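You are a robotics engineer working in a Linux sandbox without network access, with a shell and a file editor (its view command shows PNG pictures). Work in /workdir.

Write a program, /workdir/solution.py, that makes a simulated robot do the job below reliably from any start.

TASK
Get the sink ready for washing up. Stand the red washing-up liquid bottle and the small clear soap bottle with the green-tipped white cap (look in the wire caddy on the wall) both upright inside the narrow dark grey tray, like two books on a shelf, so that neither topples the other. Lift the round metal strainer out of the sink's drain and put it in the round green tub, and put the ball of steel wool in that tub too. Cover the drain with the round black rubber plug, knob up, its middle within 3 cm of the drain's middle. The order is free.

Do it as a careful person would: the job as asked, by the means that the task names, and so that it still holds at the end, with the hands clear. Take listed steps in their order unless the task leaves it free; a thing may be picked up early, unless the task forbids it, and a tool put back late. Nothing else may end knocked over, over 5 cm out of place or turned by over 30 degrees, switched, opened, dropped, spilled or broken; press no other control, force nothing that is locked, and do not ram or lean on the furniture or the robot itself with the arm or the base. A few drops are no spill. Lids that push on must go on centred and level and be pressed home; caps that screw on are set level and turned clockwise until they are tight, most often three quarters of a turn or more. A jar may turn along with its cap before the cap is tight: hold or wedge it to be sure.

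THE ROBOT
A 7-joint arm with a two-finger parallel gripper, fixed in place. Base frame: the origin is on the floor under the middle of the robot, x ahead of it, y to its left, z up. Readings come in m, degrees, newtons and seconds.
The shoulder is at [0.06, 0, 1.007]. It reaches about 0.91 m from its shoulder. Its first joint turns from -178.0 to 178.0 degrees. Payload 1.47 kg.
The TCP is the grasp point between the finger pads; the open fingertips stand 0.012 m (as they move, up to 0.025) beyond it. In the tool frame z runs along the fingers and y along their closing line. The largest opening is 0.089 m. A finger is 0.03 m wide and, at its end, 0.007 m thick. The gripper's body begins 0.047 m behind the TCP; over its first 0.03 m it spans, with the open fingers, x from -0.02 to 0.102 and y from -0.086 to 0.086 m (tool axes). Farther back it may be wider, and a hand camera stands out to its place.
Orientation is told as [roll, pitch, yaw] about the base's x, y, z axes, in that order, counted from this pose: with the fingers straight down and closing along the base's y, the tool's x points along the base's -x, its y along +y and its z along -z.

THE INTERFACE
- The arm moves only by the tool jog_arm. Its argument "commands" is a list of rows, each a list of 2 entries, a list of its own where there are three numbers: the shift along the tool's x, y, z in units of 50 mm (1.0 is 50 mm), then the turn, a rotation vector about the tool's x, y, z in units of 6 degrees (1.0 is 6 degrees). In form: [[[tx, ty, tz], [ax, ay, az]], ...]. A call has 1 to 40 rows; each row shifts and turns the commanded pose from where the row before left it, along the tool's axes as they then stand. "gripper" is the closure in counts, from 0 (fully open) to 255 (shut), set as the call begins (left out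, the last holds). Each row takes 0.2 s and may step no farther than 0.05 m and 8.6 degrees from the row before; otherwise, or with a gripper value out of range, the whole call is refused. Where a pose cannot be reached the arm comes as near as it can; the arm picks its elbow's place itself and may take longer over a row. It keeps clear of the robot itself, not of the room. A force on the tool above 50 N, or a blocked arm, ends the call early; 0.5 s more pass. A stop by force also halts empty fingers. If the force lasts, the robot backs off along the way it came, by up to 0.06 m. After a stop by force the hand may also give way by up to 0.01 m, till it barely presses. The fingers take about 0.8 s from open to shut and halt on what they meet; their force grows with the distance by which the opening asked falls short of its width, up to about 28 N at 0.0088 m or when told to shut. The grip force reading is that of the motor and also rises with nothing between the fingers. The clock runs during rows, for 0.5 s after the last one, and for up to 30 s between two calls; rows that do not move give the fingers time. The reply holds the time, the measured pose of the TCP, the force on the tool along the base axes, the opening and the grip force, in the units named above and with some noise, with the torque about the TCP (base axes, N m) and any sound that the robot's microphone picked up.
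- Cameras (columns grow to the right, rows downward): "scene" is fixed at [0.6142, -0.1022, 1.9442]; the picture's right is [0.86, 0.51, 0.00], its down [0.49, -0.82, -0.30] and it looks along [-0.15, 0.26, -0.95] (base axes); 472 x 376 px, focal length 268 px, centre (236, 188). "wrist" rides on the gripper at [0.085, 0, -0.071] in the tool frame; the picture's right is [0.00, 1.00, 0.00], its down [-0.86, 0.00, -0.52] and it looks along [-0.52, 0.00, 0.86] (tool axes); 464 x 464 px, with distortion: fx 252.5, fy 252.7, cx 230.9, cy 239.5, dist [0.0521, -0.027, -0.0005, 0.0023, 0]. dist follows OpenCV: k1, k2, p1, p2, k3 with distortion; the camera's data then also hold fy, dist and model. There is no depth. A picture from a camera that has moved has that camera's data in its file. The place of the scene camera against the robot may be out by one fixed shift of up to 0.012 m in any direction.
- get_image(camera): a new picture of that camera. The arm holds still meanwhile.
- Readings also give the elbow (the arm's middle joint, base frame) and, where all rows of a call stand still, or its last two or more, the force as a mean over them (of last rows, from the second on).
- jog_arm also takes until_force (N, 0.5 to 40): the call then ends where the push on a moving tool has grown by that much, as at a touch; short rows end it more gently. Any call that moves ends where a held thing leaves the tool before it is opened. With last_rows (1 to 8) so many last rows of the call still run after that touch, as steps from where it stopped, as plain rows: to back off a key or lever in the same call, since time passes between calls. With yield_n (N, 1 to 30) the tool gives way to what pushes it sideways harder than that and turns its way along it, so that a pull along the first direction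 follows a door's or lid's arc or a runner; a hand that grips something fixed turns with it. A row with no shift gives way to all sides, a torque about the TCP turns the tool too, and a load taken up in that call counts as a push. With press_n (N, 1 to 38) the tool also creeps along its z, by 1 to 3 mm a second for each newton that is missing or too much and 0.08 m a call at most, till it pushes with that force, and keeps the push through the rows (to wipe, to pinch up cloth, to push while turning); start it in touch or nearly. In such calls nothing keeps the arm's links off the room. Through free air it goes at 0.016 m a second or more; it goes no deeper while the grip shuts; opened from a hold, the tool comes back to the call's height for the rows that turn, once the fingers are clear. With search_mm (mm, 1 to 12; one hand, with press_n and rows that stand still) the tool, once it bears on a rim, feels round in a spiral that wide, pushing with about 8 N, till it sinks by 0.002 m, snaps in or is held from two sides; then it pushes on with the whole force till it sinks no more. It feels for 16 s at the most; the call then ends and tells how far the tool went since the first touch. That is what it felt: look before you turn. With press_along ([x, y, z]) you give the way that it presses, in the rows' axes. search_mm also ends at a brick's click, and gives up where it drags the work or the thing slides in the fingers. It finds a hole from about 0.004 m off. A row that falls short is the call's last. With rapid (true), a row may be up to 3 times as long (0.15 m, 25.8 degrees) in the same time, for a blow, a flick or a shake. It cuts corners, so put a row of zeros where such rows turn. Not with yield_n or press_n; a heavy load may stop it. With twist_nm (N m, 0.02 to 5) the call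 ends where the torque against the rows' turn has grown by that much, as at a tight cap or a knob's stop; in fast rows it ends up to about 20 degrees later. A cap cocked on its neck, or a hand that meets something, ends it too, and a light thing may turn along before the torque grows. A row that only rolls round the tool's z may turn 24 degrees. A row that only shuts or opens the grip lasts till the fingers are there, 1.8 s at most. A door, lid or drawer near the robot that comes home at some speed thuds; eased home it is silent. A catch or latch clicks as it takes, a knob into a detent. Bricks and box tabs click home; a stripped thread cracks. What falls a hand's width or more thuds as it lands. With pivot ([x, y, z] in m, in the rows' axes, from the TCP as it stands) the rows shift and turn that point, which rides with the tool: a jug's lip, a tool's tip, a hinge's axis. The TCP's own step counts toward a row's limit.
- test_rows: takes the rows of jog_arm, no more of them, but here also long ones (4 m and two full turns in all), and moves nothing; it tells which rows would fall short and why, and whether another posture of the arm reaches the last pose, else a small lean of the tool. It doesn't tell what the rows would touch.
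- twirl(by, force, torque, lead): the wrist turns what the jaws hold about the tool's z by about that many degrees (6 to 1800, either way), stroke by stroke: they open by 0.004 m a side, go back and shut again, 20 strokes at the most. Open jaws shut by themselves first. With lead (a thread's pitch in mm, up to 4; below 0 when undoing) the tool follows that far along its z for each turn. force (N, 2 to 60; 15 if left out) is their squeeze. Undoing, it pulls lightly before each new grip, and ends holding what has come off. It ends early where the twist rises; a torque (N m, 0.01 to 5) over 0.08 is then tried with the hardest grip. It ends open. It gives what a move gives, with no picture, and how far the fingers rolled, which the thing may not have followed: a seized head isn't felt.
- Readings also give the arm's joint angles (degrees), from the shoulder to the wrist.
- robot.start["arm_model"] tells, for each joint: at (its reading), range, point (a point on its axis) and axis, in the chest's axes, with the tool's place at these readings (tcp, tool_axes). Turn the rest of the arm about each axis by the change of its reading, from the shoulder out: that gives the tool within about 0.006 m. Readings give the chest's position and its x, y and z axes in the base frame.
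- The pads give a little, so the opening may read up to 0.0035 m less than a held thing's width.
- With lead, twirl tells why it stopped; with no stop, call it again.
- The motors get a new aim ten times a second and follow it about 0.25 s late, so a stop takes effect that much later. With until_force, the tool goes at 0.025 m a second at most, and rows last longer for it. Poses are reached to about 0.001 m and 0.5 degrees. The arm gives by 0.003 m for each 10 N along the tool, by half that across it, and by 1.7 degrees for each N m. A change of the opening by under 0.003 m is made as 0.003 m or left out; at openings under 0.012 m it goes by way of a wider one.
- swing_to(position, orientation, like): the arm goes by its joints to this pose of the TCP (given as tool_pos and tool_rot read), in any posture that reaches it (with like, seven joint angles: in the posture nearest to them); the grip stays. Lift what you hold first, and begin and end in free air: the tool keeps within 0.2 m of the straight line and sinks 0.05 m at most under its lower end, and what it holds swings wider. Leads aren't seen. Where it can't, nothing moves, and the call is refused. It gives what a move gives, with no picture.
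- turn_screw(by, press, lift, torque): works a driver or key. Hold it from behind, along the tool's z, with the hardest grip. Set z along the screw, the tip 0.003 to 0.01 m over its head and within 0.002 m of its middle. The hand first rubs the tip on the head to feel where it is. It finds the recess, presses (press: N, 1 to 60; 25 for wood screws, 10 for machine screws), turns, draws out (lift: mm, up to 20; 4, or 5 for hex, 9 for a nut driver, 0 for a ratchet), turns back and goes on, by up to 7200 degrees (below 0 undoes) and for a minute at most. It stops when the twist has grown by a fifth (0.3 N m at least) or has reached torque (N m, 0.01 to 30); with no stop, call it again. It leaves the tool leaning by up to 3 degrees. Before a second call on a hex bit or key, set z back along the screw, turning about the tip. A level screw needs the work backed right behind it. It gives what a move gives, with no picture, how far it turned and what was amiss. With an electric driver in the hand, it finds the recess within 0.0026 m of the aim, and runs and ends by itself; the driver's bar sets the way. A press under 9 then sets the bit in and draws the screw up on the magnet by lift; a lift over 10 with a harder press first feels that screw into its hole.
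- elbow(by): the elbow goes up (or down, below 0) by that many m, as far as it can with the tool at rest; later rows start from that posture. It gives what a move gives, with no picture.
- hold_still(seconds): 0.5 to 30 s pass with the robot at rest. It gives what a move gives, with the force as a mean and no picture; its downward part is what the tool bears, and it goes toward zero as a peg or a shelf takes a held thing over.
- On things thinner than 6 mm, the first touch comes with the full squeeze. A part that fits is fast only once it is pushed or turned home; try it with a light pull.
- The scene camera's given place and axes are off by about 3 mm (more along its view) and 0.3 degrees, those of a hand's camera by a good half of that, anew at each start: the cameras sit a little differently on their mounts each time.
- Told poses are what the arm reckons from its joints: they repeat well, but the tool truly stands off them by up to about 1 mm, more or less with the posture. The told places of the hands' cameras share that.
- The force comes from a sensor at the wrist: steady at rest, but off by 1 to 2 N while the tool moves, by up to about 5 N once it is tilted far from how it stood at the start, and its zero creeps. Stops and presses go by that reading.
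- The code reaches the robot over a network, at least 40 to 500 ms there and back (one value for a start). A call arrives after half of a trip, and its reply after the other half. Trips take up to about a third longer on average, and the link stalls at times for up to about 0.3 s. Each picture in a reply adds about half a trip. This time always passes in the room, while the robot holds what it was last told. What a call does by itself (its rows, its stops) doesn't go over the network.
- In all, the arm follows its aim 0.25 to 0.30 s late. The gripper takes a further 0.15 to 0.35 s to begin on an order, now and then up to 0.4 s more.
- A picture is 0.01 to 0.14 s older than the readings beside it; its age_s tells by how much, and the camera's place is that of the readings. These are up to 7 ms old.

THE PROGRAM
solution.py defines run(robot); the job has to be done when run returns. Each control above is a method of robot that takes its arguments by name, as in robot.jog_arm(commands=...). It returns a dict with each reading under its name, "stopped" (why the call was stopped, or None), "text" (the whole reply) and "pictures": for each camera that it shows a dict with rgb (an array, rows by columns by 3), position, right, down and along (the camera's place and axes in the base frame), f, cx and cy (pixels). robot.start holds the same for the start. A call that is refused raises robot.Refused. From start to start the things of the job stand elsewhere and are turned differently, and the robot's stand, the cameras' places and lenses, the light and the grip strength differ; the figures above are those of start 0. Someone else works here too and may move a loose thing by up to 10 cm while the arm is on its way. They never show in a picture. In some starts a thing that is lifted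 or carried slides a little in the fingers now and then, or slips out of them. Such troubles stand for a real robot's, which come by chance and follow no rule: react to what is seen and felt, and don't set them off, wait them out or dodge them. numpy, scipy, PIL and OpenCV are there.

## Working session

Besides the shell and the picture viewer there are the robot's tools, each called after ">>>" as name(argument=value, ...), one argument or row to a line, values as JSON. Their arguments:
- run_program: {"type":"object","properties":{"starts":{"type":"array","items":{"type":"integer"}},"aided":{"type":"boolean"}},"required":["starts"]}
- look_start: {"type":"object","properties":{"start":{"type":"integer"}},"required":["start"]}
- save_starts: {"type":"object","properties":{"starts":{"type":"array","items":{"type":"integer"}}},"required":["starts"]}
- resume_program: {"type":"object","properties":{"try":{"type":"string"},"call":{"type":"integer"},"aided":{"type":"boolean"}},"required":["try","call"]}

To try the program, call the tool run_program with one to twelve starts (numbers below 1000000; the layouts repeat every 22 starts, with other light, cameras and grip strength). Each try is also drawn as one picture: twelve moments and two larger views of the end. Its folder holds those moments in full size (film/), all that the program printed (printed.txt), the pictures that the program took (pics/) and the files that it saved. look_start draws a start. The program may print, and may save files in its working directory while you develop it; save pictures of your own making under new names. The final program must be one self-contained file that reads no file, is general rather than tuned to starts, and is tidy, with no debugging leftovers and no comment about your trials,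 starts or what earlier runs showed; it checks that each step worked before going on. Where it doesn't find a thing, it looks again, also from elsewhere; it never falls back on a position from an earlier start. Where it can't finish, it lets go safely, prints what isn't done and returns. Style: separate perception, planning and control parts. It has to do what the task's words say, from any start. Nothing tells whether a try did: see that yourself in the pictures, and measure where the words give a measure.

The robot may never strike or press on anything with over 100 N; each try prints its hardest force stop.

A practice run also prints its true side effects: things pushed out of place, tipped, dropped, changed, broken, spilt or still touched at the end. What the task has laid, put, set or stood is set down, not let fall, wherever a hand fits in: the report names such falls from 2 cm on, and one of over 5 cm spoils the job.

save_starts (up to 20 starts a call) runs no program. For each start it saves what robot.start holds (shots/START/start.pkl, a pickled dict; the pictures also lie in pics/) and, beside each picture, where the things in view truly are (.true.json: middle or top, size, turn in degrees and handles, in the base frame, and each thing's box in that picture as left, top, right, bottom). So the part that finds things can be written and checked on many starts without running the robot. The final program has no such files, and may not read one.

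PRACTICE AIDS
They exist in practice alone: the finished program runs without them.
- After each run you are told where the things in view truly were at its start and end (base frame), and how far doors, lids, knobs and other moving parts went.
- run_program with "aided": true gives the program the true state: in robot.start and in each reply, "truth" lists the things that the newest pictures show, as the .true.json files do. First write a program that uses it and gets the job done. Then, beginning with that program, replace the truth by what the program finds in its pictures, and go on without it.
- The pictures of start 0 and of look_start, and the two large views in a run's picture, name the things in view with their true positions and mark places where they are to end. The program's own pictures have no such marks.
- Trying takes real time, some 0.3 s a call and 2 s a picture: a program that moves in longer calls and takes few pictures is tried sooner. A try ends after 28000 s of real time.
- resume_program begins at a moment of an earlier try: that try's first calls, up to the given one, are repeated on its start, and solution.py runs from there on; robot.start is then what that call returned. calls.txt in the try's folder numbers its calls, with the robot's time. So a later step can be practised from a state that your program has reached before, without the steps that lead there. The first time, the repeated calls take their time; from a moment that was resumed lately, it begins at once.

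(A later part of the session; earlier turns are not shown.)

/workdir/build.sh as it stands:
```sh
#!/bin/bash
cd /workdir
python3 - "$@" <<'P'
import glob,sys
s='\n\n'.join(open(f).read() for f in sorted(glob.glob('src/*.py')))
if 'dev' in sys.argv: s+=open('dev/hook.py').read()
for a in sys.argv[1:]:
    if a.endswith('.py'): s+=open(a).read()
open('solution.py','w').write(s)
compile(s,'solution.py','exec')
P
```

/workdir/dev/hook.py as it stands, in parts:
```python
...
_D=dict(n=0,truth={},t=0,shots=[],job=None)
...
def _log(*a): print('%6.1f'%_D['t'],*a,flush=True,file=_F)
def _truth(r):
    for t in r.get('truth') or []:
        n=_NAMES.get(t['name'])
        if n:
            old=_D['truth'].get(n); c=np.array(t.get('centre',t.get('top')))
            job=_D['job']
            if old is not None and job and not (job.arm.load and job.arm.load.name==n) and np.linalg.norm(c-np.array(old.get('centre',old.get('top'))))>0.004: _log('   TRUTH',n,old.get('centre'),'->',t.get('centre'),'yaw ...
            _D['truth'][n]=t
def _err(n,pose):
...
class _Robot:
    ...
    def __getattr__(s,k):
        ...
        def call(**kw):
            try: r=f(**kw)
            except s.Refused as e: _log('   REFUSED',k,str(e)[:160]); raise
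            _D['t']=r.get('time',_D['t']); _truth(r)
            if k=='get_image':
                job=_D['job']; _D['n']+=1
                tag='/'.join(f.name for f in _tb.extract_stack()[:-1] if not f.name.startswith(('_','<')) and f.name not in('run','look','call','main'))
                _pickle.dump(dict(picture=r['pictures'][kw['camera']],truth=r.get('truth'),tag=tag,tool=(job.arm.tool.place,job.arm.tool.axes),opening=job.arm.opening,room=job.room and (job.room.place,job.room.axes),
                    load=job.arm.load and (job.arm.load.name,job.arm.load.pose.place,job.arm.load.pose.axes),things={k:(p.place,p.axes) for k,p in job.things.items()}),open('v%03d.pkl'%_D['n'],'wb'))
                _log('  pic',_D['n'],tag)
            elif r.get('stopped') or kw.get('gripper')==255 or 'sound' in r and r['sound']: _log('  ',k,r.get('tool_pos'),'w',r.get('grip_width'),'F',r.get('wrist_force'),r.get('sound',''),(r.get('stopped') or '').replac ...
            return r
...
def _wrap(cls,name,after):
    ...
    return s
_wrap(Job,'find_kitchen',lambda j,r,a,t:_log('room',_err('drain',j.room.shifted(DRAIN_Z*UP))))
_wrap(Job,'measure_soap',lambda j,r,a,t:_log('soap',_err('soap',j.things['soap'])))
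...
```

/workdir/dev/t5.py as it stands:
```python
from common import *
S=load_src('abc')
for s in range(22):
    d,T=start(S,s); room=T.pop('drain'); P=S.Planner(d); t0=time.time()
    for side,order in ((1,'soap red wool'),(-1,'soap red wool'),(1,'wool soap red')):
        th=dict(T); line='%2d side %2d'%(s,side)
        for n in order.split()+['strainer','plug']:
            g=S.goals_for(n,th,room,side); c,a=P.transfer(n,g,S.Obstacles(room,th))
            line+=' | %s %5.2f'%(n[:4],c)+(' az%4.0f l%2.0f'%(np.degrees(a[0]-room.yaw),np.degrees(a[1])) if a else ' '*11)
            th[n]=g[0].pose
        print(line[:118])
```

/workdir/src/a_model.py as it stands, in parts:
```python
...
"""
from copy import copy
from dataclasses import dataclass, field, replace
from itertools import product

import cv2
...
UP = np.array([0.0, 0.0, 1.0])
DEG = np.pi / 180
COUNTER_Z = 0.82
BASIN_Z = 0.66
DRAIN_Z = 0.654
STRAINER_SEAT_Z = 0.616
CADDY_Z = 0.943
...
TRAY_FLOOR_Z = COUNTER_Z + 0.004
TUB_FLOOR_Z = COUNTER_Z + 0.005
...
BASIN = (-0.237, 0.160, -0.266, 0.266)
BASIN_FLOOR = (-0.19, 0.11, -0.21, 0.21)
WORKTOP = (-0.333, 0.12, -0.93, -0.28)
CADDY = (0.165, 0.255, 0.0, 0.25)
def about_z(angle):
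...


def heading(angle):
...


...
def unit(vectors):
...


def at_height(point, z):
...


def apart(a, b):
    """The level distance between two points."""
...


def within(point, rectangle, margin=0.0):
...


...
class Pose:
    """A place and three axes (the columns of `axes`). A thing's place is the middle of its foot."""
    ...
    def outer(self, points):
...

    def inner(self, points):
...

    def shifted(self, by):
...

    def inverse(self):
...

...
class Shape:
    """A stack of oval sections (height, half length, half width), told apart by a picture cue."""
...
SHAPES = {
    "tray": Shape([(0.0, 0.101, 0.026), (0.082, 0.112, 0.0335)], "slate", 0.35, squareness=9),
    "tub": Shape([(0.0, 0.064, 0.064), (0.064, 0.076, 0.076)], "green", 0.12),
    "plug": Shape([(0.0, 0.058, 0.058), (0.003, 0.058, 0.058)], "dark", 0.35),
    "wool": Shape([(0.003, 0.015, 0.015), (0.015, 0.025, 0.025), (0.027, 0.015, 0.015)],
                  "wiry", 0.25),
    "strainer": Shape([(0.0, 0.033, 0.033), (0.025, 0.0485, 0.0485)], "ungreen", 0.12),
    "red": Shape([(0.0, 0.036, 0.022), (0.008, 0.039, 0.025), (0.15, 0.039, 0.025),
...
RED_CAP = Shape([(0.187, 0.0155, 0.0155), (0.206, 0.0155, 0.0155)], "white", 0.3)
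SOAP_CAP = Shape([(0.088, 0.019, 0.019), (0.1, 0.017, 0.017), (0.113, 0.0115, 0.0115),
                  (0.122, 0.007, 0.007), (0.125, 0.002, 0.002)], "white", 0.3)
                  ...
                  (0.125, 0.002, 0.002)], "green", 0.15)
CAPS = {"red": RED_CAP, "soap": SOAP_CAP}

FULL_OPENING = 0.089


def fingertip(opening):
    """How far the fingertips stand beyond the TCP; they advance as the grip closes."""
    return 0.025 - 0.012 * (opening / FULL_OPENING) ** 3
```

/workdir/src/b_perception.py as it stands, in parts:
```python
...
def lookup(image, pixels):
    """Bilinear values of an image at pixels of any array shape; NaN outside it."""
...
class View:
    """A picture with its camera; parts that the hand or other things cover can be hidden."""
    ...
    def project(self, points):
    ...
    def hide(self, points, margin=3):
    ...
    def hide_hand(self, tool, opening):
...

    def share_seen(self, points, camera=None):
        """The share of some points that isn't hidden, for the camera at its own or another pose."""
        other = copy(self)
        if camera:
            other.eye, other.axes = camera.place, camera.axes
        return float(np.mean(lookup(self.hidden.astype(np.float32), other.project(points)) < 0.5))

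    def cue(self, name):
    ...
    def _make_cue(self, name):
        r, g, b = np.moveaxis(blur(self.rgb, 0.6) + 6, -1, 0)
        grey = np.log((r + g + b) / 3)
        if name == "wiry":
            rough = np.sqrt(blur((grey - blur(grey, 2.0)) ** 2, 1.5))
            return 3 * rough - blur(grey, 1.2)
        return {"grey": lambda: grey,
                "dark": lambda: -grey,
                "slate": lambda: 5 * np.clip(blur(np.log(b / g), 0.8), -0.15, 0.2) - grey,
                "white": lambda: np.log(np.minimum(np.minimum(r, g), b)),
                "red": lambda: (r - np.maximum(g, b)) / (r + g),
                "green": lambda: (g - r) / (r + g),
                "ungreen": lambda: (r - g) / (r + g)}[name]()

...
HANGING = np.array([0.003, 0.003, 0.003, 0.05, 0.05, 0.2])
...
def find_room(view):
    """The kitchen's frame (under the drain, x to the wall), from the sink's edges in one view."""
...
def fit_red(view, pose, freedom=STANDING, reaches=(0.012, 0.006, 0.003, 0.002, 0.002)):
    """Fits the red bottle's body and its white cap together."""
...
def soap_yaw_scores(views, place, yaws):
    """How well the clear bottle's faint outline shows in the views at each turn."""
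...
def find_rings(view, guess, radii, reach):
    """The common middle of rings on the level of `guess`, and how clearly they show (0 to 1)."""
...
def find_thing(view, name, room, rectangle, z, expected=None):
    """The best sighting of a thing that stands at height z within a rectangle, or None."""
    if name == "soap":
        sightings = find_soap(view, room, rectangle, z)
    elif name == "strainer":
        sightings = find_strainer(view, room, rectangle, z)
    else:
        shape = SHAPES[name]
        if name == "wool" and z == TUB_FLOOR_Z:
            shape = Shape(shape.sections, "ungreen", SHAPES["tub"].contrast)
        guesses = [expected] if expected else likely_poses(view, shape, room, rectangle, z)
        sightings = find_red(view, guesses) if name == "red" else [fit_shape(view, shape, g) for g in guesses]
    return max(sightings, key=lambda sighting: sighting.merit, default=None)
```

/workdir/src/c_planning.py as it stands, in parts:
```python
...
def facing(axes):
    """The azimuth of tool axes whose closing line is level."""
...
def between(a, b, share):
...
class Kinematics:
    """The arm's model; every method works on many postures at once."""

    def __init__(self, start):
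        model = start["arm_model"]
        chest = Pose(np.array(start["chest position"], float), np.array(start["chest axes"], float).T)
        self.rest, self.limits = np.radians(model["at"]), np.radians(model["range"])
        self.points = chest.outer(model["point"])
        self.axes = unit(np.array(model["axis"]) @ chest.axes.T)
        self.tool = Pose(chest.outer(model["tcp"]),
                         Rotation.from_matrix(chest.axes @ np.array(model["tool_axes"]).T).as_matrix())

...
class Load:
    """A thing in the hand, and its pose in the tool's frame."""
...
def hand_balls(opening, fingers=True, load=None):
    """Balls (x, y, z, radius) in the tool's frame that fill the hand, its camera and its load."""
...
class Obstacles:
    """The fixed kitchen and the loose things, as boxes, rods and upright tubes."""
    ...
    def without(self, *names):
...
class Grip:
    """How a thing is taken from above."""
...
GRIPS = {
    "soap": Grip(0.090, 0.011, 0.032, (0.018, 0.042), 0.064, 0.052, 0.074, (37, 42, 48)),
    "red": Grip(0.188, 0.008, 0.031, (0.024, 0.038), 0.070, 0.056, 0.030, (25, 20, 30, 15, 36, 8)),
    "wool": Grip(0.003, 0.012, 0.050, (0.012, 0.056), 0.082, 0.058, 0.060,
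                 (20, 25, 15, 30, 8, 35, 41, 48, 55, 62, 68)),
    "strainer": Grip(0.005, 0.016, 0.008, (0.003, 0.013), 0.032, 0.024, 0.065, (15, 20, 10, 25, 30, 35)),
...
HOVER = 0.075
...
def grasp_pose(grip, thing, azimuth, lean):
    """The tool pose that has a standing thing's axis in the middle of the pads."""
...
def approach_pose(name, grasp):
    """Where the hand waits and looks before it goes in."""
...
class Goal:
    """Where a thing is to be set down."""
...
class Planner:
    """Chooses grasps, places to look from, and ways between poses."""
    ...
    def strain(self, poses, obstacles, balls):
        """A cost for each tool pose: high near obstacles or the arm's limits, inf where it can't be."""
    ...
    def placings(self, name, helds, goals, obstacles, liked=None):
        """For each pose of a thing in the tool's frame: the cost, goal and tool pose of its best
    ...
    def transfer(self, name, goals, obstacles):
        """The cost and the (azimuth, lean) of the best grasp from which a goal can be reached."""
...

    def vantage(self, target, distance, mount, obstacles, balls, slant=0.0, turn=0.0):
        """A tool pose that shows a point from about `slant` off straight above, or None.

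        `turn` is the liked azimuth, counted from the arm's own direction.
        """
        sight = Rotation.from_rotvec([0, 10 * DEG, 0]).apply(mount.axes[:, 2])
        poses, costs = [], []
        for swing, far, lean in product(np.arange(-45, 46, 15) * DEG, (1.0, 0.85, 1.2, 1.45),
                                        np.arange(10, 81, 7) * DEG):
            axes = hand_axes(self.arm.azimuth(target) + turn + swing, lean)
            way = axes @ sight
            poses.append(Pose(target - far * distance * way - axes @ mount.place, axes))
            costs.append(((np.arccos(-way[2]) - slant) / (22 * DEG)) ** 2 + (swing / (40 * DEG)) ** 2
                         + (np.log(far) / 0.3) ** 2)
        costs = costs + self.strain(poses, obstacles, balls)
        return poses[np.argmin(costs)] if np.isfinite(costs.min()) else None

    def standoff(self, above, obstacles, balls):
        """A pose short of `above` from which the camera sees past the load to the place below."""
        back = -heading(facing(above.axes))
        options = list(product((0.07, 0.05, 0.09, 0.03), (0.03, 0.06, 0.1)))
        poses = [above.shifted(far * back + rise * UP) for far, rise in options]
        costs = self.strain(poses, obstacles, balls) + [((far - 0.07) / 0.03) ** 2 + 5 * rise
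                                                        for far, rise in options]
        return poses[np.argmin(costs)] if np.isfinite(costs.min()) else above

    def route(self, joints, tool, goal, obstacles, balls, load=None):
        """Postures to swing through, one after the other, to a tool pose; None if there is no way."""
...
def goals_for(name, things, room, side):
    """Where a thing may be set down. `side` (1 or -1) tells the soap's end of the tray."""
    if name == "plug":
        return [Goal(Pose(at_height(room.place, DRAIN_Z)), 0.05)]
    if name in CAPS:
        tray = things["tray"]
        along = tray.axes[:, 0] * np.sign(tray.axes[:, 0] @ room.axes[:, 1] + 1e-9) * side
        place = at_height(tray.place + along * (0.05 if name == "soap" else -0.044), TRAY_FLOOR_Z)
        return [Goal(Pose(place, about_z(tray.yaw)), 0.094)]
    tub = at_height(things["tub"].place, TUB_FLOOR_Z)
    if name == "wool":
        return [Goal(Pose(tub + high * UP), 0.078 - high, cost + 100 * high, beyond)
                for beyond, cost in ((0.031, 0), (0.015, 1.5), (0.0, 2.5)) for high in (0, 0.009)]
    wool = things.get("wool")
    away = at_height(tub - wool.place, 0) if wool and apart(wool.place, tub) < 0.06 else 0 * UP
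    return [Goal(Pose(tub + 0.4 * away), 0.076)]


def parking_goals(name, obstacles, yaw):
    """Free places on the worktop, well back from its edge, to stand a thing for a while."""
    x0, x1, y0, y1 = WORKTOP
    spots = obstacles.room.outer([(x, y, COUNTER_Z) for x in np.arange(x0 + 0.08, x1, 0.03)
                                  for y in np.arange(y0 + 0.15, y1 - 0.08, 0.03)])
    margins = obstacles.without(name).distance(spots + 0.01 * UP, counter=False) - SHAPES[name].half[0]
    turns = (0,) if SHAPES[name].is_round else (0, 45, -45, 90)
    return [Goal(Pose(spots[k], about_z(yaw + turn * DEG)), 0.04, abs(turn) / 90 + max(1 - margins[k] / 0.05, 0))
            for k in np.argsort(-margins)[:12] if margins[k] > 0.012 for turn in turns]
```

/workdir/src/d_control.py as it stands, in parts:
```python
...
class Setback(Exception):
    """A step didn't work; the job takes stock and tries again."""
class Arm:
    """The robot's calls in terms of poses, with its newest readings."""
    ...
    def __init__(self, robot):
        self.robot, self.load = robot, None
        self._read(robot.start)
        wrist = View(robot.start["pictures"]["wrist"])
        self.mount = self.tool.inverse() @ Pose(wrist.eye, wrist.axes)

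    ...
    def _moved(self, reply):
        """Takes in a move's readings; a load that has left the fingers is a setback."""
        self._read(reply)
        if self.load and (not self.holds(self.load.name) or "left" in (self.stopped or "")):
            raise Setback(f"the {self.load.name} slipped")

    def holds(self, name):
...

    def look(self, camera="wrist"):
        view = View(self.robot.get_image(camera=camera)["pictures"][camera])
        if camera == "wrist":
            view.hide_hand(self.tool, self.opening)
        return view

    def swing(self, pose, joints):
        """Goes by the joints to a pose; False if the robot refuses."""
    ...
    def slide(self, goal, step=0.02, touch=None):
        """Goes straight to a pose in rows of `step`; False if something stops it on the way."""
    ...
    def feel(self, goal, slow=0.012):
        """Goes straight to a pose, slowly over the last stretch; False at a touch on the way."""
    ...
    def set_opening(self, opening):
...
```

```bash
cd /workdir && python3 - <<'E'
p='src/a_model.py'; s=open(p).read()
s=s.replace('''from copy import copy
from dataclasses import dataclass, field, replace
from itertools import product
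''','''from collections import Counter
from contextlib import suppress
from copy import copy
from dataclasses import dataclass, field, replace
from itertools import permutations, product
''')
s=s.replace('''CAPS = {"red": RED_CAP, "soap": SOAP_CAP}
''','''CAPS = {"red": RED_CAP, "soap": SOAP_CAP}
HOLDERS = {"wool": "tub", "soap": "tray", "red": "tray", "strainer": "tub", "plug": None}
''')
s=s.replace('''def fingertip(opening):''','''def bulk(name):
    """Points all over a thing and its cap, in its own frame."""
    return np.vstack([shape.points for shape in (SHAPES[name], CAPS.get(name)) if shape])


def stands_in(holder, pose, point):
    """Whether a point is over the floor of the tray or the tub that has this pose."""
    x, y, _ = pose.inner(point)
    return abs(x) < 0.085 and abs(y) < 0.02 if holder == "tray" else np.hypot(x, y) < 0.06


def fingertip(opening):''')
open(p,'w').write(s)

p='src/b_perception.py'; s=open(p).read()
s=s.replace('''    def share_seen(self, points, camera=None):
        """The share of some points that isn't hidden, for the camera at its own or another pose."""
        other = copy(self)
        if camera:
            other.eye, other.axes = camera.place, camera.axes
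        return float(np.mean(lookup(self.hidden.astype(np.float32), other.project(points)) < 0.5))
''','''    def share_seen(self, points):
        return float(np.mean(lookup(self.hidden.astype(np.float32), self.project(points)) < 0.5))
''')
s=s.replace('''        shape = SHAPES[name]
        if name == "wool" and z == TUB_FLOOR_Z:
            shape = Shape(shape.sections, "ungreen", SHAPES["tub"].contrast)
        guesses''','''        shape = SHAPES[name]
        guesses''')
s=s.replace('''                "green": lambda: (g - r) / (r + g),
                "ungreen": lambda: (r - g) / (r + g)}[name]()''','''                "green": lambda: (g - r) / (r + g)}[name]()''')
s+='''

class Scene:
    """What is known of the kitchen: its frame, and where each loose thing was last."""

    SURE = {"tray": 0.4, "tub": 0.45, "plug": 0.5, "red": 0.45, "wool": 0.38, "soap": 0.5, "strainer": 0.5}
    WIDTH_IN_TUB = {"wool": 0.032, "strainer": 0.07}

    def __init__(self):
        self.room, self.things = None, {}
        self.lost = set(SHAPES)     # these have to be seen before their poses are trusted

    def around(self, point, reach):
        x, y, _ = self.room.inner(point)
        return x - reach, x + reach, y - reach, y + reach

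    def contents(self, holder):
        return [name for name in HOLDERS if HOLDERS[name] == holder and {name, holder} <= set(self.things)
                and stands_in(holder, self.things[holder], self.things[name].place)]

    def is_done(self, name):
        if name in self.lost:
            return False
        if name == "plug":
            return apart(self.things[name].place, self.room.place) < 0.02
        return name in self.contents(HOLDERS[name])

    def note(self, name, pose):
        for inside in self.contents(name):
            self.things[inside] = self.things[inside].shifted(pose.place - self.things[name].place)
        self.things[name] = pose
        self.lost.discard(name)

    def expect(self, name, pose):
        """Notes that a thing was let go at a pose: it should stand on whatever is under it."""
        spot, z = self.room.inner(pose.place), COUNTER_Z
        if within(spot, CADDY):
            z = CADDY_Z
        elif apart(spot, (0, 0)) < 0.03:
            z = STRAINER_SEAT_Z if name == "strainer" else DRAIN_Z
        elif within(spot, BASIN):
            z = BASIN_Z
        for holder, floor in (("tray", TRAY_FLOOR_Z), ("tub", TUB_FLOOR_Z)):
            if holder in self.things and stands_in(holder, self.things[holder], pose.place):
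                z = floor
        self.things[name] = Pose(at_height(pose.place, z), about_z(pose.yaw))
        self.lost.add(name)

    def spot(self, view, name, rectangle, z, expected=None):
        """Looks for a thing within a rectangle, and notes its pose if it is there."""
        for bottle in CAPS:
            if bottle in self.things and name not in CAPS:
                view = view.without(self.things[bottle].outer(bulk(bottle)))
        if z == TUB_FLOOR_Z and name in self.WIDTH_IN_TUB:
            middle, width = tub_contents(view, self.things["tub"])
            pose, seen = Pose(at_height(middle, z)), width > self.WIDTH_IN_TUB[name]
        else:
            sighting = find_thing(view, name, self.room, rectangle, z, expected)
            pose, seen = sighting and sighting.pose, sighting and sighting.merit > self.SURE[name]
        if seen:
            self.note(name, replace(pose, axes=self.things.get(name, pose).axes) if name == "soap" else pose)
        return bool(seen)

    def refresh(self, view, name):
        """Looks for a thing where it was last, and then further round."""
        pose = self.things[name]
        return (self.spot(view, name, self.around(pose.place, 0.02), pose.place[2], pose)
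                or self.spot(view, name, self.around(pose.place, 0.12), pose.place[2]))

    def haunts(self, name):
        """Where a thing may stand: rectangles and their heights, the likeliest first."""
        haunts = []
        if name in self.things:
            haunts.append((self.around(self.things[name].place, 0.11), self.things[name].place[2]))
        if name == "soap":
            haunts.append((CADDY, CADDY_Z))
        if name == "strainer":
            haunts.append((self.around(self.room.place, 0.02), STRAINER_SEAT_Z))
        x0, x1, y0, y1 = WORKTOP
        haunts += [((x0, x1, y, y + 0.36), COUNTER_Z) for y in (y1 - 0.36, y0)]
        if HOLDERS.get(name) == "tub" and "tub" in self.things and not self.is_done("strainer"):
            haunts.append((self.around(self.things["tub"].place, 0.045), TUB_FLOOR_Z))
        return haunts + [(BASIN_FLOOR, BASIN_Z)] * (name in HOLDERS)
'''
open(p,'w').write(s)

p='src/a_model.py'; s=open(p).read()
s=s.replace('''(0.025, 0.0485, 0.0485)], "ungreen", 0.12)''','''(0.025, 0.0485, 0.0485)], "grey", 0.12)''')
open(p,'w').write(s)

p='src/c_planning.py'; s=open(p).read()
s=s.replace('''    def __init__(self, start):
        self.arm = Kinematics(start)
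''','''    def __init__(self, start, mount):
        self.arm = Kinematics(start)
        self.mount = mount      # the wrist camera's pose in the tool's frame
''')
s=s.replace("def vantage(self, target, distance, mount, obstacles, balls, slant=0.0, turn=0.0):","def vantage(self, target, distance, obstacles, balls, slant=0.0, turn=0.0):")
s=s.replace("apply(mount.axes[:, 2])","apply(self.mount.axes[:, 2])").replace("- axes @ mount.place, axes))","- axes @ self.mount.place, axes))")
s=s.replace('''    def standoff(self, above, obstacles, balls):
        """A pose short of `above` from which the camera sees past the load to the place below."""
        back = -heading(facing(above.axes))
        options = list(product((0.07, 0.05, 0.09, 0.03), (0.03, 0.06, 0.1)))
        poses = [above.shifted(far * back + rise * UP) for far, rise in options]
        costs = self.strain(poses, obstacles, balls) + [((far - 0.07) / 0.03) ** 2 + 5 * rise
                                                        for far, rise in options]
        return poses[np.argmin(costs)] if np.isfinite(costs.min()) else above
''','''    def standoff(self, above, rim, obstacles, balls):
        """A pose short of `above` from which the camera sees past the load to a holder's rim."""
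        back = -heading(facing(above.axes))
        poses, costs = [], []
        for far, rise in product((0.07, 0.05, 0.09, 0.03), (0.02, 0.05, 0.09)):
            poses.append(above.shifted(far * back + rise * UP))
            seen = (poses[-1] @ self.mount).inner(rim)
            cut_off = np.mean(np.abs(seen[:, :2]).max(axis=1) > 0.85 * seen[:, 2])
            costs.append(((far - 0.07) / 0.035) ** 2 + 8 * rise + 8 * cut_off)
        costs = costs + self.strain(poses, obstacles, balls)
        return poses[np.argmin(costs)] if np.isfinite(costs.min()) else above
''')
s=s.replace('''    def vantage(self''','''    def sequence(self, names, room, things):
        """The best order for moving some things, and the end of the tray for the soap (1 or -1)."""
        def cost(order, side):
            placed, total = dict(things), 0.3 * order.index("wool") if "wool" in order else 0.0
            for rank, name in enumerate(order):
                if {name, HOLDERS[name]} - {None} <= set(placed):
                    goals = goals_for(name, placed, room, side)
                    total += min(self.transfer(name, goals, Obstacles(room, placed))[0], 30 - 2 * rank)
                    placed[name] = goals[0].pose
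            return total

        last = [name for name in ("strainer", "plug") if name in names]
        orders = [order for order in permutations(name for name in names if name not in last)
                  if [name for name in order if name in CAPS] != ["red", "soap"]]
        options = list(product(orders, (1, -1) if set(CAPS) <= set(names) else (1,)))
        order, side = min(options, key=lambda option: cost(*option)) if len(options) > 1 else options[0]
        return [*order, *last], side

    def vantage(self''')
s=s.replace('''        tray = things["tray"]
        along = tray.axes[:, 0] * np.sign(tray.axes[:, 0] @ room.axes[:, 1] + 1e-9) * side
        place = at_height(tray.place + along * (0.05 if name == "soap" else -0.044), TRAY_FLOOR_Z)
        return''','''        tray, other = things["tray"], things.get("red" if name == "soap" else "soap")
        way = room.axes[:, 1] * (side if name == "soap" else -side)
        if other and stands_in("tray", tray, other.place):
            way = tray.place - other.place
        along = np.copysign(0.05 if name == "soap" else 0.044, way @ tray.axes[:, 0])
        place = at_height(tray.outer([along, 0, 0]), TRAY_FLOOR_Z)
        return''')
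s=s.replace('''    away = at_height(tub - wool.place, 0) if wool and apart(wool.place, tub) < 0.06 else 0 * UP
    return [Goal(Pose(tub + 0.4 * away), 0.076)]''','''    away = at_height(tub - wool.place, 0) if wool and stands_in("tub", things["tub"], wool.place) else 0 * UP
    return [Goal(Pose(tub + share * away * min(0.5, 0.014 / (np.linalg.norm(away) + 1e-9))), 0.076, 1 - share)
            for share in (1, 0)]''')
s=s.replace('''def parking_goals(name, obstacles, yaw):
    """Free places on the worktop, well back from its edge, to stand a thing for a while."""
    x0, x1, y0, y1 = WORKTOP
''','''def parking_goals(name, obstacles):
    """Free places on the worktop, well back from its edge, to stand a thing for a while."""
    x0, x1, y0, y1 = WORKTOP
    yaw = obstacles.things.get("tray", obstacles.room).yaw
''')
s=s.replace("Grip(0.003, 0.012, 0.050, (0.012, 0.056), 0.082,","Grip(0.003, 0.012, 0.050, (0.012, 0.056), 0.076,")
open(p,'w').write(s)

p='src/d_control.py'; s=open(p).read()
s=s.replace('''        self.robot, self.load = robot, None
''','''        self.robot, self.load, self.dropped = robot, None, None
''')
s=s.replace('''            raise Setback(f"the {self.load.name} slipped")''','''            self.load, self.dropped = None, self.load
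            raise Setback(f"the {self.dropped.name} slipped")''')
s+='''

class Pilot:
    """Takes the arm from pose to pose, clear of all that is known to stand about."""

    def __init__(self, arm, planner, scene):
        self.arm, self.planner, self.scene = arm, planner, scene

    def obstacles(self):
        return Obstacles(self.scene.room, self.scene.things)

    def balls(self):
        return hand_balls(self.arm.opening, load=self.arm.load)

    def go(self, pose):
        postures = self.planner.route(self.arm.joints, self.arm.tool, pose, self.obstacles(),
                                      self.balls(), self.arm.load)
        if postures is None:
            raise Setback("there is no free way")
        for joints in postures:
            self._swing(joints)

    def _swing(self, joints, splits=2):
        if not self.arm.swing(self.planner.arm.pose(joints), joints):
            if splits == 0:
                raise Setback("the arm refuses the way")
            self._swing((self.arm.joints + joints) / 2, splits - 1)
            self._swing(joints, splits - 1)

    def look_at(self, point, distance, slant=0.0, turn=0.0):
        pose = self.planner.vantage(point, distance, self.obstacles(), self.balls(), slant, turn)
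        if pose is None:
            raise Setback("there is no place to look from")
        self.go(pose)
        return self.arm.look()
'''
s=s.replace('''    def look(self, camera="wrist"):
        view = View(self.robot.get_image(camera=camera)["pictures"][camera])
        if camera == "wrist":
            view.hide_hand(self.tool, self.opening)
        return view
''','''    def look_round(self):
        return View(self.robot.get_image(camera="scene")["pictures"]["scene"])

    def look(self):
        """The wrist camera's view without the hand and its load, which shows how the red bottle hangs."""
        view = View(self.robot.get_image(camera="wrist")["pictures"]["wrist"])
        view.hide_hand(self.tool, self.opening)
        if self.load and self.load.name == "red":
            seen = fit_red(view, self.tool @ self.load.pose, HANGING)
            if seen.support > 0.5:
                self.load = Load("red", self.tool.inverse() @ seen.pose)
        if self.load:
            view.hide((self.tool @ self.load.pose).outer(bulk(self.load.name)), margin=8)
        return view
''')
open(p,'w').write(s)
E
cat > src/e_job.py <<'E'
# ======================================================================================
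# The job
# ======================================================================================

class Scout:
    """Takes the camera to the things and keeps the scene up to date."""

    SIDES = ((10 * DEG, 0.0), (30 * DEG, 35 * DEG), (30 * DEG, -35 * DEG))      # slant and turn

    def __init__(self, pilot):
        self.pilot, self.arm, self.scene = pilot, pilot.arm, pilot.scene

    def find_kitchen(self):
        """Finds the sink in the scene camera's picture, and then its drain from close by."""
        scene = self.scene
        for _ in range(3):
            view = self.arm.look_round()
            sink = find_room(view)
            if sink.support > 0.5:
                break
            self.arm.slide(self.arm.tool.shifted(0.06 * UP - 0.03 * unit(at_height(self.arm.tool.place, 0))))
        else:
            raise Setback("the sink isn't to be seen")
        scene.room = sink.pose
        for name in ("red", "tray", "tub", "plug"):
            scene.spot(view, name, WORKTOP, COUNTER_Z)
        guess = at_height(scene.room.place, DRAIN_Z)
        for slant, turn in self.SIDES:
            with suppress(Setback):
                view = self.pilot.look_at(guess, 0.3, slant - 10 * DEG, turn)
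                drain, clarity = find_rings(view, guess, (0.052, 0.074), 0.04)
                if clarity > 0.3:
                    scene.room = Pose(at_height(drain, 0), scene.room.axes)
                    scene.spot(view, "strainer", scene.around(drain, 0.01), STRAINER_SEAT_Z)
                    return
        raise Setback("the drain isn't to be seen")

    def survey(self):
        """One look over the worktop brings up to date what still stands about there."""
        scene = self.scene
        self.arm.set_opening(FULL_OPENING)
        view = self.pilot.look_at(scene.room.outer([-0.15, -0.57, COUNTER_Z]), 0.42, 10 * DEG)
        for name in ("red", "tray", "tub", "plug", "wool"):
            if name not in scene.things:
                scene.spot(view, name, WORKTOP, COUNTER_Z)
            elif scene.things[name].place[2] == COUNTER_Z:
                scene.refresh(view, name)

    def search(self, name):
        """Looks for a thing in every place where it may be, and from several sides."""
        self.scene.lost.add(name)
        if not self.arm.load:
            self.arm.set_opening(FULL_OPENING)
        for (slant, turn), (rectangle, z) in product(self.SIDES, self.scene.haunts(name)):
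            x0, x1, y0, y1 = rectangle
            middle = self.scene.room.outer([(x0 + x1) / 2, (y0 + y1) / 2, z + SHAPES[name].height / 2])
            with suppress(Setback):
                view = self.pilot.look_at(middle, 0.2 + 0.35 * (x1 - x0), slant, turn)
                if self.scene.spot(view, name, rectangle, z):
                    if name == "soap" and not self.scene.is_done(name):
                        self.measure_soap()
                    return
        raise Setback(f"the {name} isn't to be seen")

    def measure_soap(self):
        """Tells how the clear bottle is turned, from its faint outline in several views."""
        things, views = self.scene.things, []
        for slant, turn in ((40, -15), (15, 0), (40, 25)):
            with suppress(Setback):
                views.append(self.pilot.look_at(things["soap"].place + 0.08 * UP, 0.2, slant * DEG, turn * DEG))
                self.scene.refresh(views[-1], "soap")
        if views:
            yaws, place = np.arange(0, 180, 4) * DEG, things["soap"].place
            things["soap"] = Pose(place, about_z(yaws[np.argmax(soap_yaw_scores(views, place, yaws))]))

    def inspect(self):
        """Looks again at all that counts as done; what doesn't show in its place counts as lost."""
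        scene = self.scene
        self.arm.set_opening(FULL_OPENING)
        for holder in (None, "tub", "tray"):
            unseen = {name for name in HOLDERS if HOLDERS[name] == holder and scene.is_done(name)}
            for slant, turn in self.SIDES:
                if unseen:
                    with suppress(Setback):
                        middle = np.mean([scene.things[name].place + SHAPES[name].height / 2 * UP
                                          for name in unseen], axis=0)
                        view = self.pilot.look_at(middle, 0.32, slant, turn)
                        if holder:
                            scene.refresh(view, holder)
                        unseen = {name for name in unseen if not scene.refresh(view, name)}
            scene.lost |= unseen


class Handler:
    """Picks things up and sets them down."""

    def __init__(self, pilot, scout):
        self.pilot, self.scout = pilot, scout
        self.arm, self.planner, self.scene = pilot.arm, pilot.planner, pilot.scene
        self.side = 1       # the soap's end of the tray

    def goals(self, name):
        return goals_for(name, self.scene.things, self.scene.room, self.side)

    def parking(self, name):
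        return parking_goals(name, self.pilot.obstacles())

    def is_at(self, name, pose):
        """Whether a new picture shows a thing close to a pose."""
        if not self.scene.refresh(self.arm.look(), name):
            self.scene.lost.add(name)
        return name not in self.scene.lost and apart(pose.place, self.scene.things[name].place) < 0.008

    def close_in(self, name):
        """Brings the open hand in on a thing, looking as it goes; gives the grasp."""
        grip, arm, things = GRIPS[name], self.arm, self.scene.things
        for _ in range(5):
            pose, obstacles = things[name], self.pilot.obstacles()
            angles = (self.planner.transfer(name, self.goals(name), obstacles)[1]
                      or self.planner.transfer(name, self.parking(name), obstacles)[1])
            if angles is None:
                raise Setback(f"the {name} can't be reached")
            arm.set_opening(grip.opening)
            self.pilot.go(approach_pose(name, grasp_pose(grip, pose, *angles)))
            if self.is_at(name, pose):
                grasp = grasp_pose(grip, things[name], *angles)
                arm.slide(approach_pose(name, grasp))
                arm.slide(between(arm.tool, grasp, 0.5), 0.005, arm.TOUCH)
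                if self.is_at(name, things[name]):
                    return grasp_pose(grip, things[name], *angles)
                arm.slide(approach_pose(name, grasp))
            if name in self.scene.lost:
                self.scout.search(name)
            elif name == "soap":
                self.scout.measure_soap()
        raise Setback(f"the {name} doesn't stay put")

    def pick(self, name):
        grip, arm = GRIPS[name], self.arm
        grasp = self.close_in(name)
        arm.slide(arm.tool.shifted((grasp.place - arm.tool.place) * [name != "soap", name != "soap", 0]))
        arm.feel(grasp)
        if np.linalg.norm(arm.tool.place - grasp.place) < 0.005:
            arm.set_opening(0.0)
        if np.linalg.norm(arm.tool.place - grasp.place) > 0.006 or not arm.holds(name):
            arm.set_opening(grip.opening)
            arm.slide(approach_pose(name, grasp))
            raise Setback(f"the fingers missed the {name}")
        thing = self.scene.things.pop(name)
        self.scene.lost.add(name)
        held = arm.tool.inverse() @ thing
        arm.load = Load(name, Pose(held.place * [1, 0, 1], held.axes))
        if not arm.slide(arm.tool.shifted(grip.lift * UP), 0.006, 8.0):
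            arm.feel(grasp)
            self.release()
            raise Setback(f"the {name} is caught")
        if within(self.scene.room.inner(thing.place), CADDY):
            arm.slide(arm.tool.shifted(-0.11 * self.scene.room.axes[:, 0]), 0.015)

    def placing(self, goals, liked=None):
        load = self.arm.load
        _, goal, tool = self.planner.placings(load.name, [load.pose], goals, self.pilot.obstacles(), liked)[0]
        if goal is None:
            raise Setback(f"the {load.name} can't be set down")
        return goal, tool

    def line_up(self, name):
        """Brings the load over its goal, by what the camera shows of both; gives goal and tool pose."""
        arm, pilot, scene, holder = self.arm, self.pilot, self.scene, HOLDERS[name]
        goal, tool = self.placing(self.goals(name))
        if holder is None:
            pilot.go(tool.shifted(goal.rise * UP))
            return goal, tool

        def rim():
            return scene.things[holder].outer(SHAPES[holder].rings[-1])

        for _ in range(5):
            pilot.go(self.planner.standoff(tool.shifted(goal.rise * UP), rim(), pilot.obstacles(), pilot.balls()))
            if not scene.refresh(arm.look(), holder):
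                scene.lost.add(holder)
                raise Setback(f"the {holder} isn't where it was")
            goal, tool = self.placing(self.goals(name), tool.axes)
            pilot.go(tool.shifted(goal.rise * UP))
            view = arm.look()
            if view.share_seen(rim()) < 0.4 or scene.refresh(view, holder):
                goal, tool = self.placing(self.goals(name), tool.axes)
                if np.linalg.norm(tool.place + goal.rise * UP - arm.tool.place) < 0.02:
                    return goal, tool
        raise Setback(f"the {holder} doesn't stay put")

    def lower(self, goal, tool):
        """Lowers the load till it is borne; False if that is on the way, as on a rim."""
        arm = self.arm
        arm.slide(tool.shifted(goal.rise * UP), 0.01)
        if arm.load.name in CAPS and goal.rise > 0.08 and not arm.feel(tool.shifted(0.066 * UP), 0.022):
            return False
        arm.feel(tool.shifted(-0.004 * UP), 0.016)
        return arm.tool.place[2] - tool.place[2] < 0.035

    def release(self):
        """Lets go of a load that is borne or has slipped, draws back, and looks how it stands."""
        arm, load = self.arm, self.arm.load or self.arm.dropped
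        self.scene.expect(load.name, arm.tool @ load.pose)
        arm.load = arm.dropped = None
        arm.set_opening(GRIPS[load.name].release)
        if within(self.scene.room.inner(arm.tool.place), CADDY):
            arm.slide(approach_pose(load.name, arm.tool), 0.01)
        else:
            arm.slide(arm.tool.shifted(HOVER * UP), 0.01)
        self.scene.refresh(arm.look(), load.name)

    def place(self, name):
        for aside in (0.0, 0.0, 0.004, -0.004):
            goal, tool = self.line_up(name)
            tool = tool.shifted(aside * goal.pose.axes[:, 1])
            if self.lower(goal, tool):
                return self.release()
            self.arm.slide(tool.shifted(goal.rise * UP), 0.01)
        raise Setback(f"the {name} doesn't go in")

    def free_hand(self):
        """After a setback, stands what is still held on a free spot, or else on what is under it."""
        arm = self.arm
        for _ in range(2):
            with suppress(Setback):
                if arm.load:
                    goal, tool = self.placing(self.parking(arm.load.name))
                    self.pilot.go(tool.shifted(goal.rise * UP))
                    self.lower(goal, tool)
                    self.release()
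        with suppress(Setback):
            if arm.load:
                arm.feel(arm.tool.shifted((BASIN_Z - arm.tool.place[2]) * UP))
        if arm.load or arm.dropped:
            self.release()


class Job:
    """Moves the things one by one, and takes stock after each."""

    STEPS = {"wool": "put the steel wool in the tub", "soap": "stand the soap bottle in the tray",
             "red": "stand the red bottle in the tray", "strainer": "put the strainer in the tub",
             "plug": "cover the drain with the plug"}
    MOST_TRIES = 6

    def __init__(self, robot):
        self.arm, self.scene = Arm(robot), Scene()
        self.planner = Planner(robot.start, self.arm.mount)
        pilot = Pilot(self.arm, self.planner, self.scene)
        self.scout = Scout(pilot)
        self.handler = Handler(pilot, self.scout)
        self.tries, self.troubles = Counter(), {}

    def undone(self):
        return [name for name in self.STEPS if not self.scene.is_done(name)]

    def due(self):
        """What is still worth a try; the plug waits while the strainer is in the drain."""
        names = [name for name in self.undone() if self.tries[name] < self.MOST_TRIES]
        strainer = self.scene.things.get("strainer")
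        if "strainer" not in names and strainer and strainer.place[2] < DRAIN_Z:
            return [name for name in names if name != "plug"]
        return names

    def attempt(self, name):
        self.tries[name] += 1
        try:
            for needed in (HOLDERS[name], name):
                if needed in self.scene.lost:
                    self.tries[name] += 1
                    self.scout.search(needed)
                    self.tries[name] -= 1
            if not self.scene.is_done(name):
                self.handler.pick(name)
                self.handler.place(name)
        except Setback as trouble:
            self.troubles[name] = str(trouble)
            self.handler.free_hand()

    def work(self):
        self.scout.find_kitchen()
        with suppress(Setback):
            self.scout.search("soap")
        while self.due():
            with suppress(Setback):
                self.scout.survey()
            order, self.handler.side = self.planner.sequence(self.due(), self.scene.room, self.scene.things)
            self.attempt(order[0])
            if not self.due():
                self.scout.inspect()

    def run(self):
        try:
            self.work()
        except Setback as trouble:
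            print(f"Stopped: {trouble}.")
        for name in self.undone():
            print(f"Not done: {self.STEPS[name]} ({self.troubles.get(name, 'not seen in its place')}).")


def run(robot):
    Job(robot).run()
E
python3 - <<'E'
p='/workdir/dev/hook.py'; s=open(p).read()
s=s.replace("room=job.room and (job.room.place,job.room.axes)","room=job.scene.room and (job.scene.room.place,job.scene.room.axes)").replace("job.things.items()","job.scene.things.items()")
s=s.replace("f.name not in('run','look','call','main')","f.name not in('run','look','call','main','work','attempt','look_at')")
i=s.index("_wrap(Job,'find_kitchen'")
s=s[:i]+'''_tc=tub_contents
def tub_contents(*a):
    r=_tc(*a); _log('    find tub contents %.3f'%r[1]); return r
_wrap(Scout,'find_kitchen',lambda j,r,a,t:_log('room',_err('drain',j.scene.room.shifted(DRAIN_Z*UP))))
_wrap(Scout,'measure_soap',lambda j,r,a,t:_log('soap',_err('soap',j.scene.things['soap'])))
_wrap(Planner,'sequence',lambda j,r,a,t:_log('order',*r[0],r[1],'cpu %.1f'%t))
_wrap(Handler,'close_in',lambda j,r,a,t:_log('grasp',a[0],'az %.0f lean %.0f'%(np.degrees(facing(r.axes)-j.scene.room.yaw),np.degrees(np.arccos(-r.axes[2,2]))),_err(a[0],j.scene.things[a[0]])))
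_wrap(Handler,'pick',lambda j,r,a,t:_log('picked',a[0],'cpu %.1f'%t))
_wrap(Handler,'place',lambda j,r,a,t:_log('placed',a[0],'cpu %.1f'%t))
_wrap(Handler,'line_up',lambda j,r,a,t:_log('lined',a[0],'az %.0f lean %.0f'%(np.degrees(facing(r[1].axes)-j.scene.room.yaw),np.degrees(np.arccos(-r[1].axes[2,2]))),'held',_err(a[0],j.arm.tool@j.arm.load.pose),'tilt %.1f'%np.degrees((j.arm.tool@j.arm.load.pose).tilt)))
_wrap(Handler,'lower',lambda j,r,a,t:_log('lowered',r,'%.1f mm'%(1000*(j.arm.tool.place[2]-a[1].place[2]))))
_wrap(Scout,'search',lambda j,r,a,t:_log('searched',a[0]))
_wrap(Scout,'inspect',lambda j,r,a,t:_log('inspected, lost:',j.scene.lost))
_wrap(Pilot,'look_at',lambda j,r,a,t:None)
_wrap(Handler,'free_hand',lambda j,r,a,t:_log('FREED'))
def run(robot):
    job=Job(_Robot(robot)); _D['job']=job
    try: job.run()
    except Exception: _log('EXC',_tb.format_exc()[-700:]); print('EXC',_tb.format_exc()[-120:])
    _log('END cpu %.0f'%_time.process_time(),'undone',job.undone(),dict(job.tries))
'''
s=s.replace("old=_D['truth'].get(n); c=","old=_D['truth'].get(n); held=_D.setdefault('held',set()); c=")
s=s.replace("if old is not None and job and not (job.arm.load and job.arm.load.name==n) and np.linalg","if job and job.arm.load: held.add(job.arm.load.name)\n            was=n in held\n            if was and not (job.arm.load and job.arm.load.name==n): held.discard(n); _log('   REST',n,t.get('centre'),'tilt',t.get('tilt'))\n            if old is not None and job and not was and np.linalg")
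open(p,'w').write(s)
E
./build.sh dev && python3 -m pyflakes solution.py 2>/dev/null | head; grep -n "mount\|Planner(" dev/t5.py dev/mc.py | head
```

```text
dev/t5.py:4:    d,T=start(S,s); room=T.pop('drain'); P=S.Planner(d); t0=time.time()
dev/mc.py:6:    d,T=start(S,s); room=T.pop('drain'); P=S.Planner(d); rng=np.random.default_rng(s); out=[]
```

```bash
cd /workdir && python3 - <<'E'
p='src/e_job.py'; s=open(p).read()
s=s.replace('''        arm.slide(arm.tool.shifted((grasp.place - arm.tool.place) * [name != "soap", name != "soap", 0]))
''','')
s=s.replace('''                    self.tries[name] += 1
                    self.scout.search(needed)
                    self.tries[name] -= 1
''','''                    self.scout.search(needed)
''')
open(p,'w').write(s)
E
sed -i 's/S.Planner(d)/S.Planner(d,None)/' dev/t5.py dev/mc*.py
cat > dev/sum.sh <<'E'
#!/bin/bash
for d in /workdir/runs/$1*; do echo "== $(basename $d)"; grep "SETBACK\|TRUTH\|EXC\|Error\|END\|REFUSED\|FREED\|lost\|lowered False\|left the\|thud\|searched [^s]\|searched str" $d/log.txt | grep -v "lost: set()" | awk '{k=$0; sub(/^ *[0-9.]+ /,"",k); sub(/SETBACK in [a-z_]+/,"S",k); if(k!=p)print; p=k}' | cut -c1-${2:-130} | head -${3:-14}; done
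E
chmod +x dev/sum.sh; ./build.sh dev
```

```text
(no output)
```

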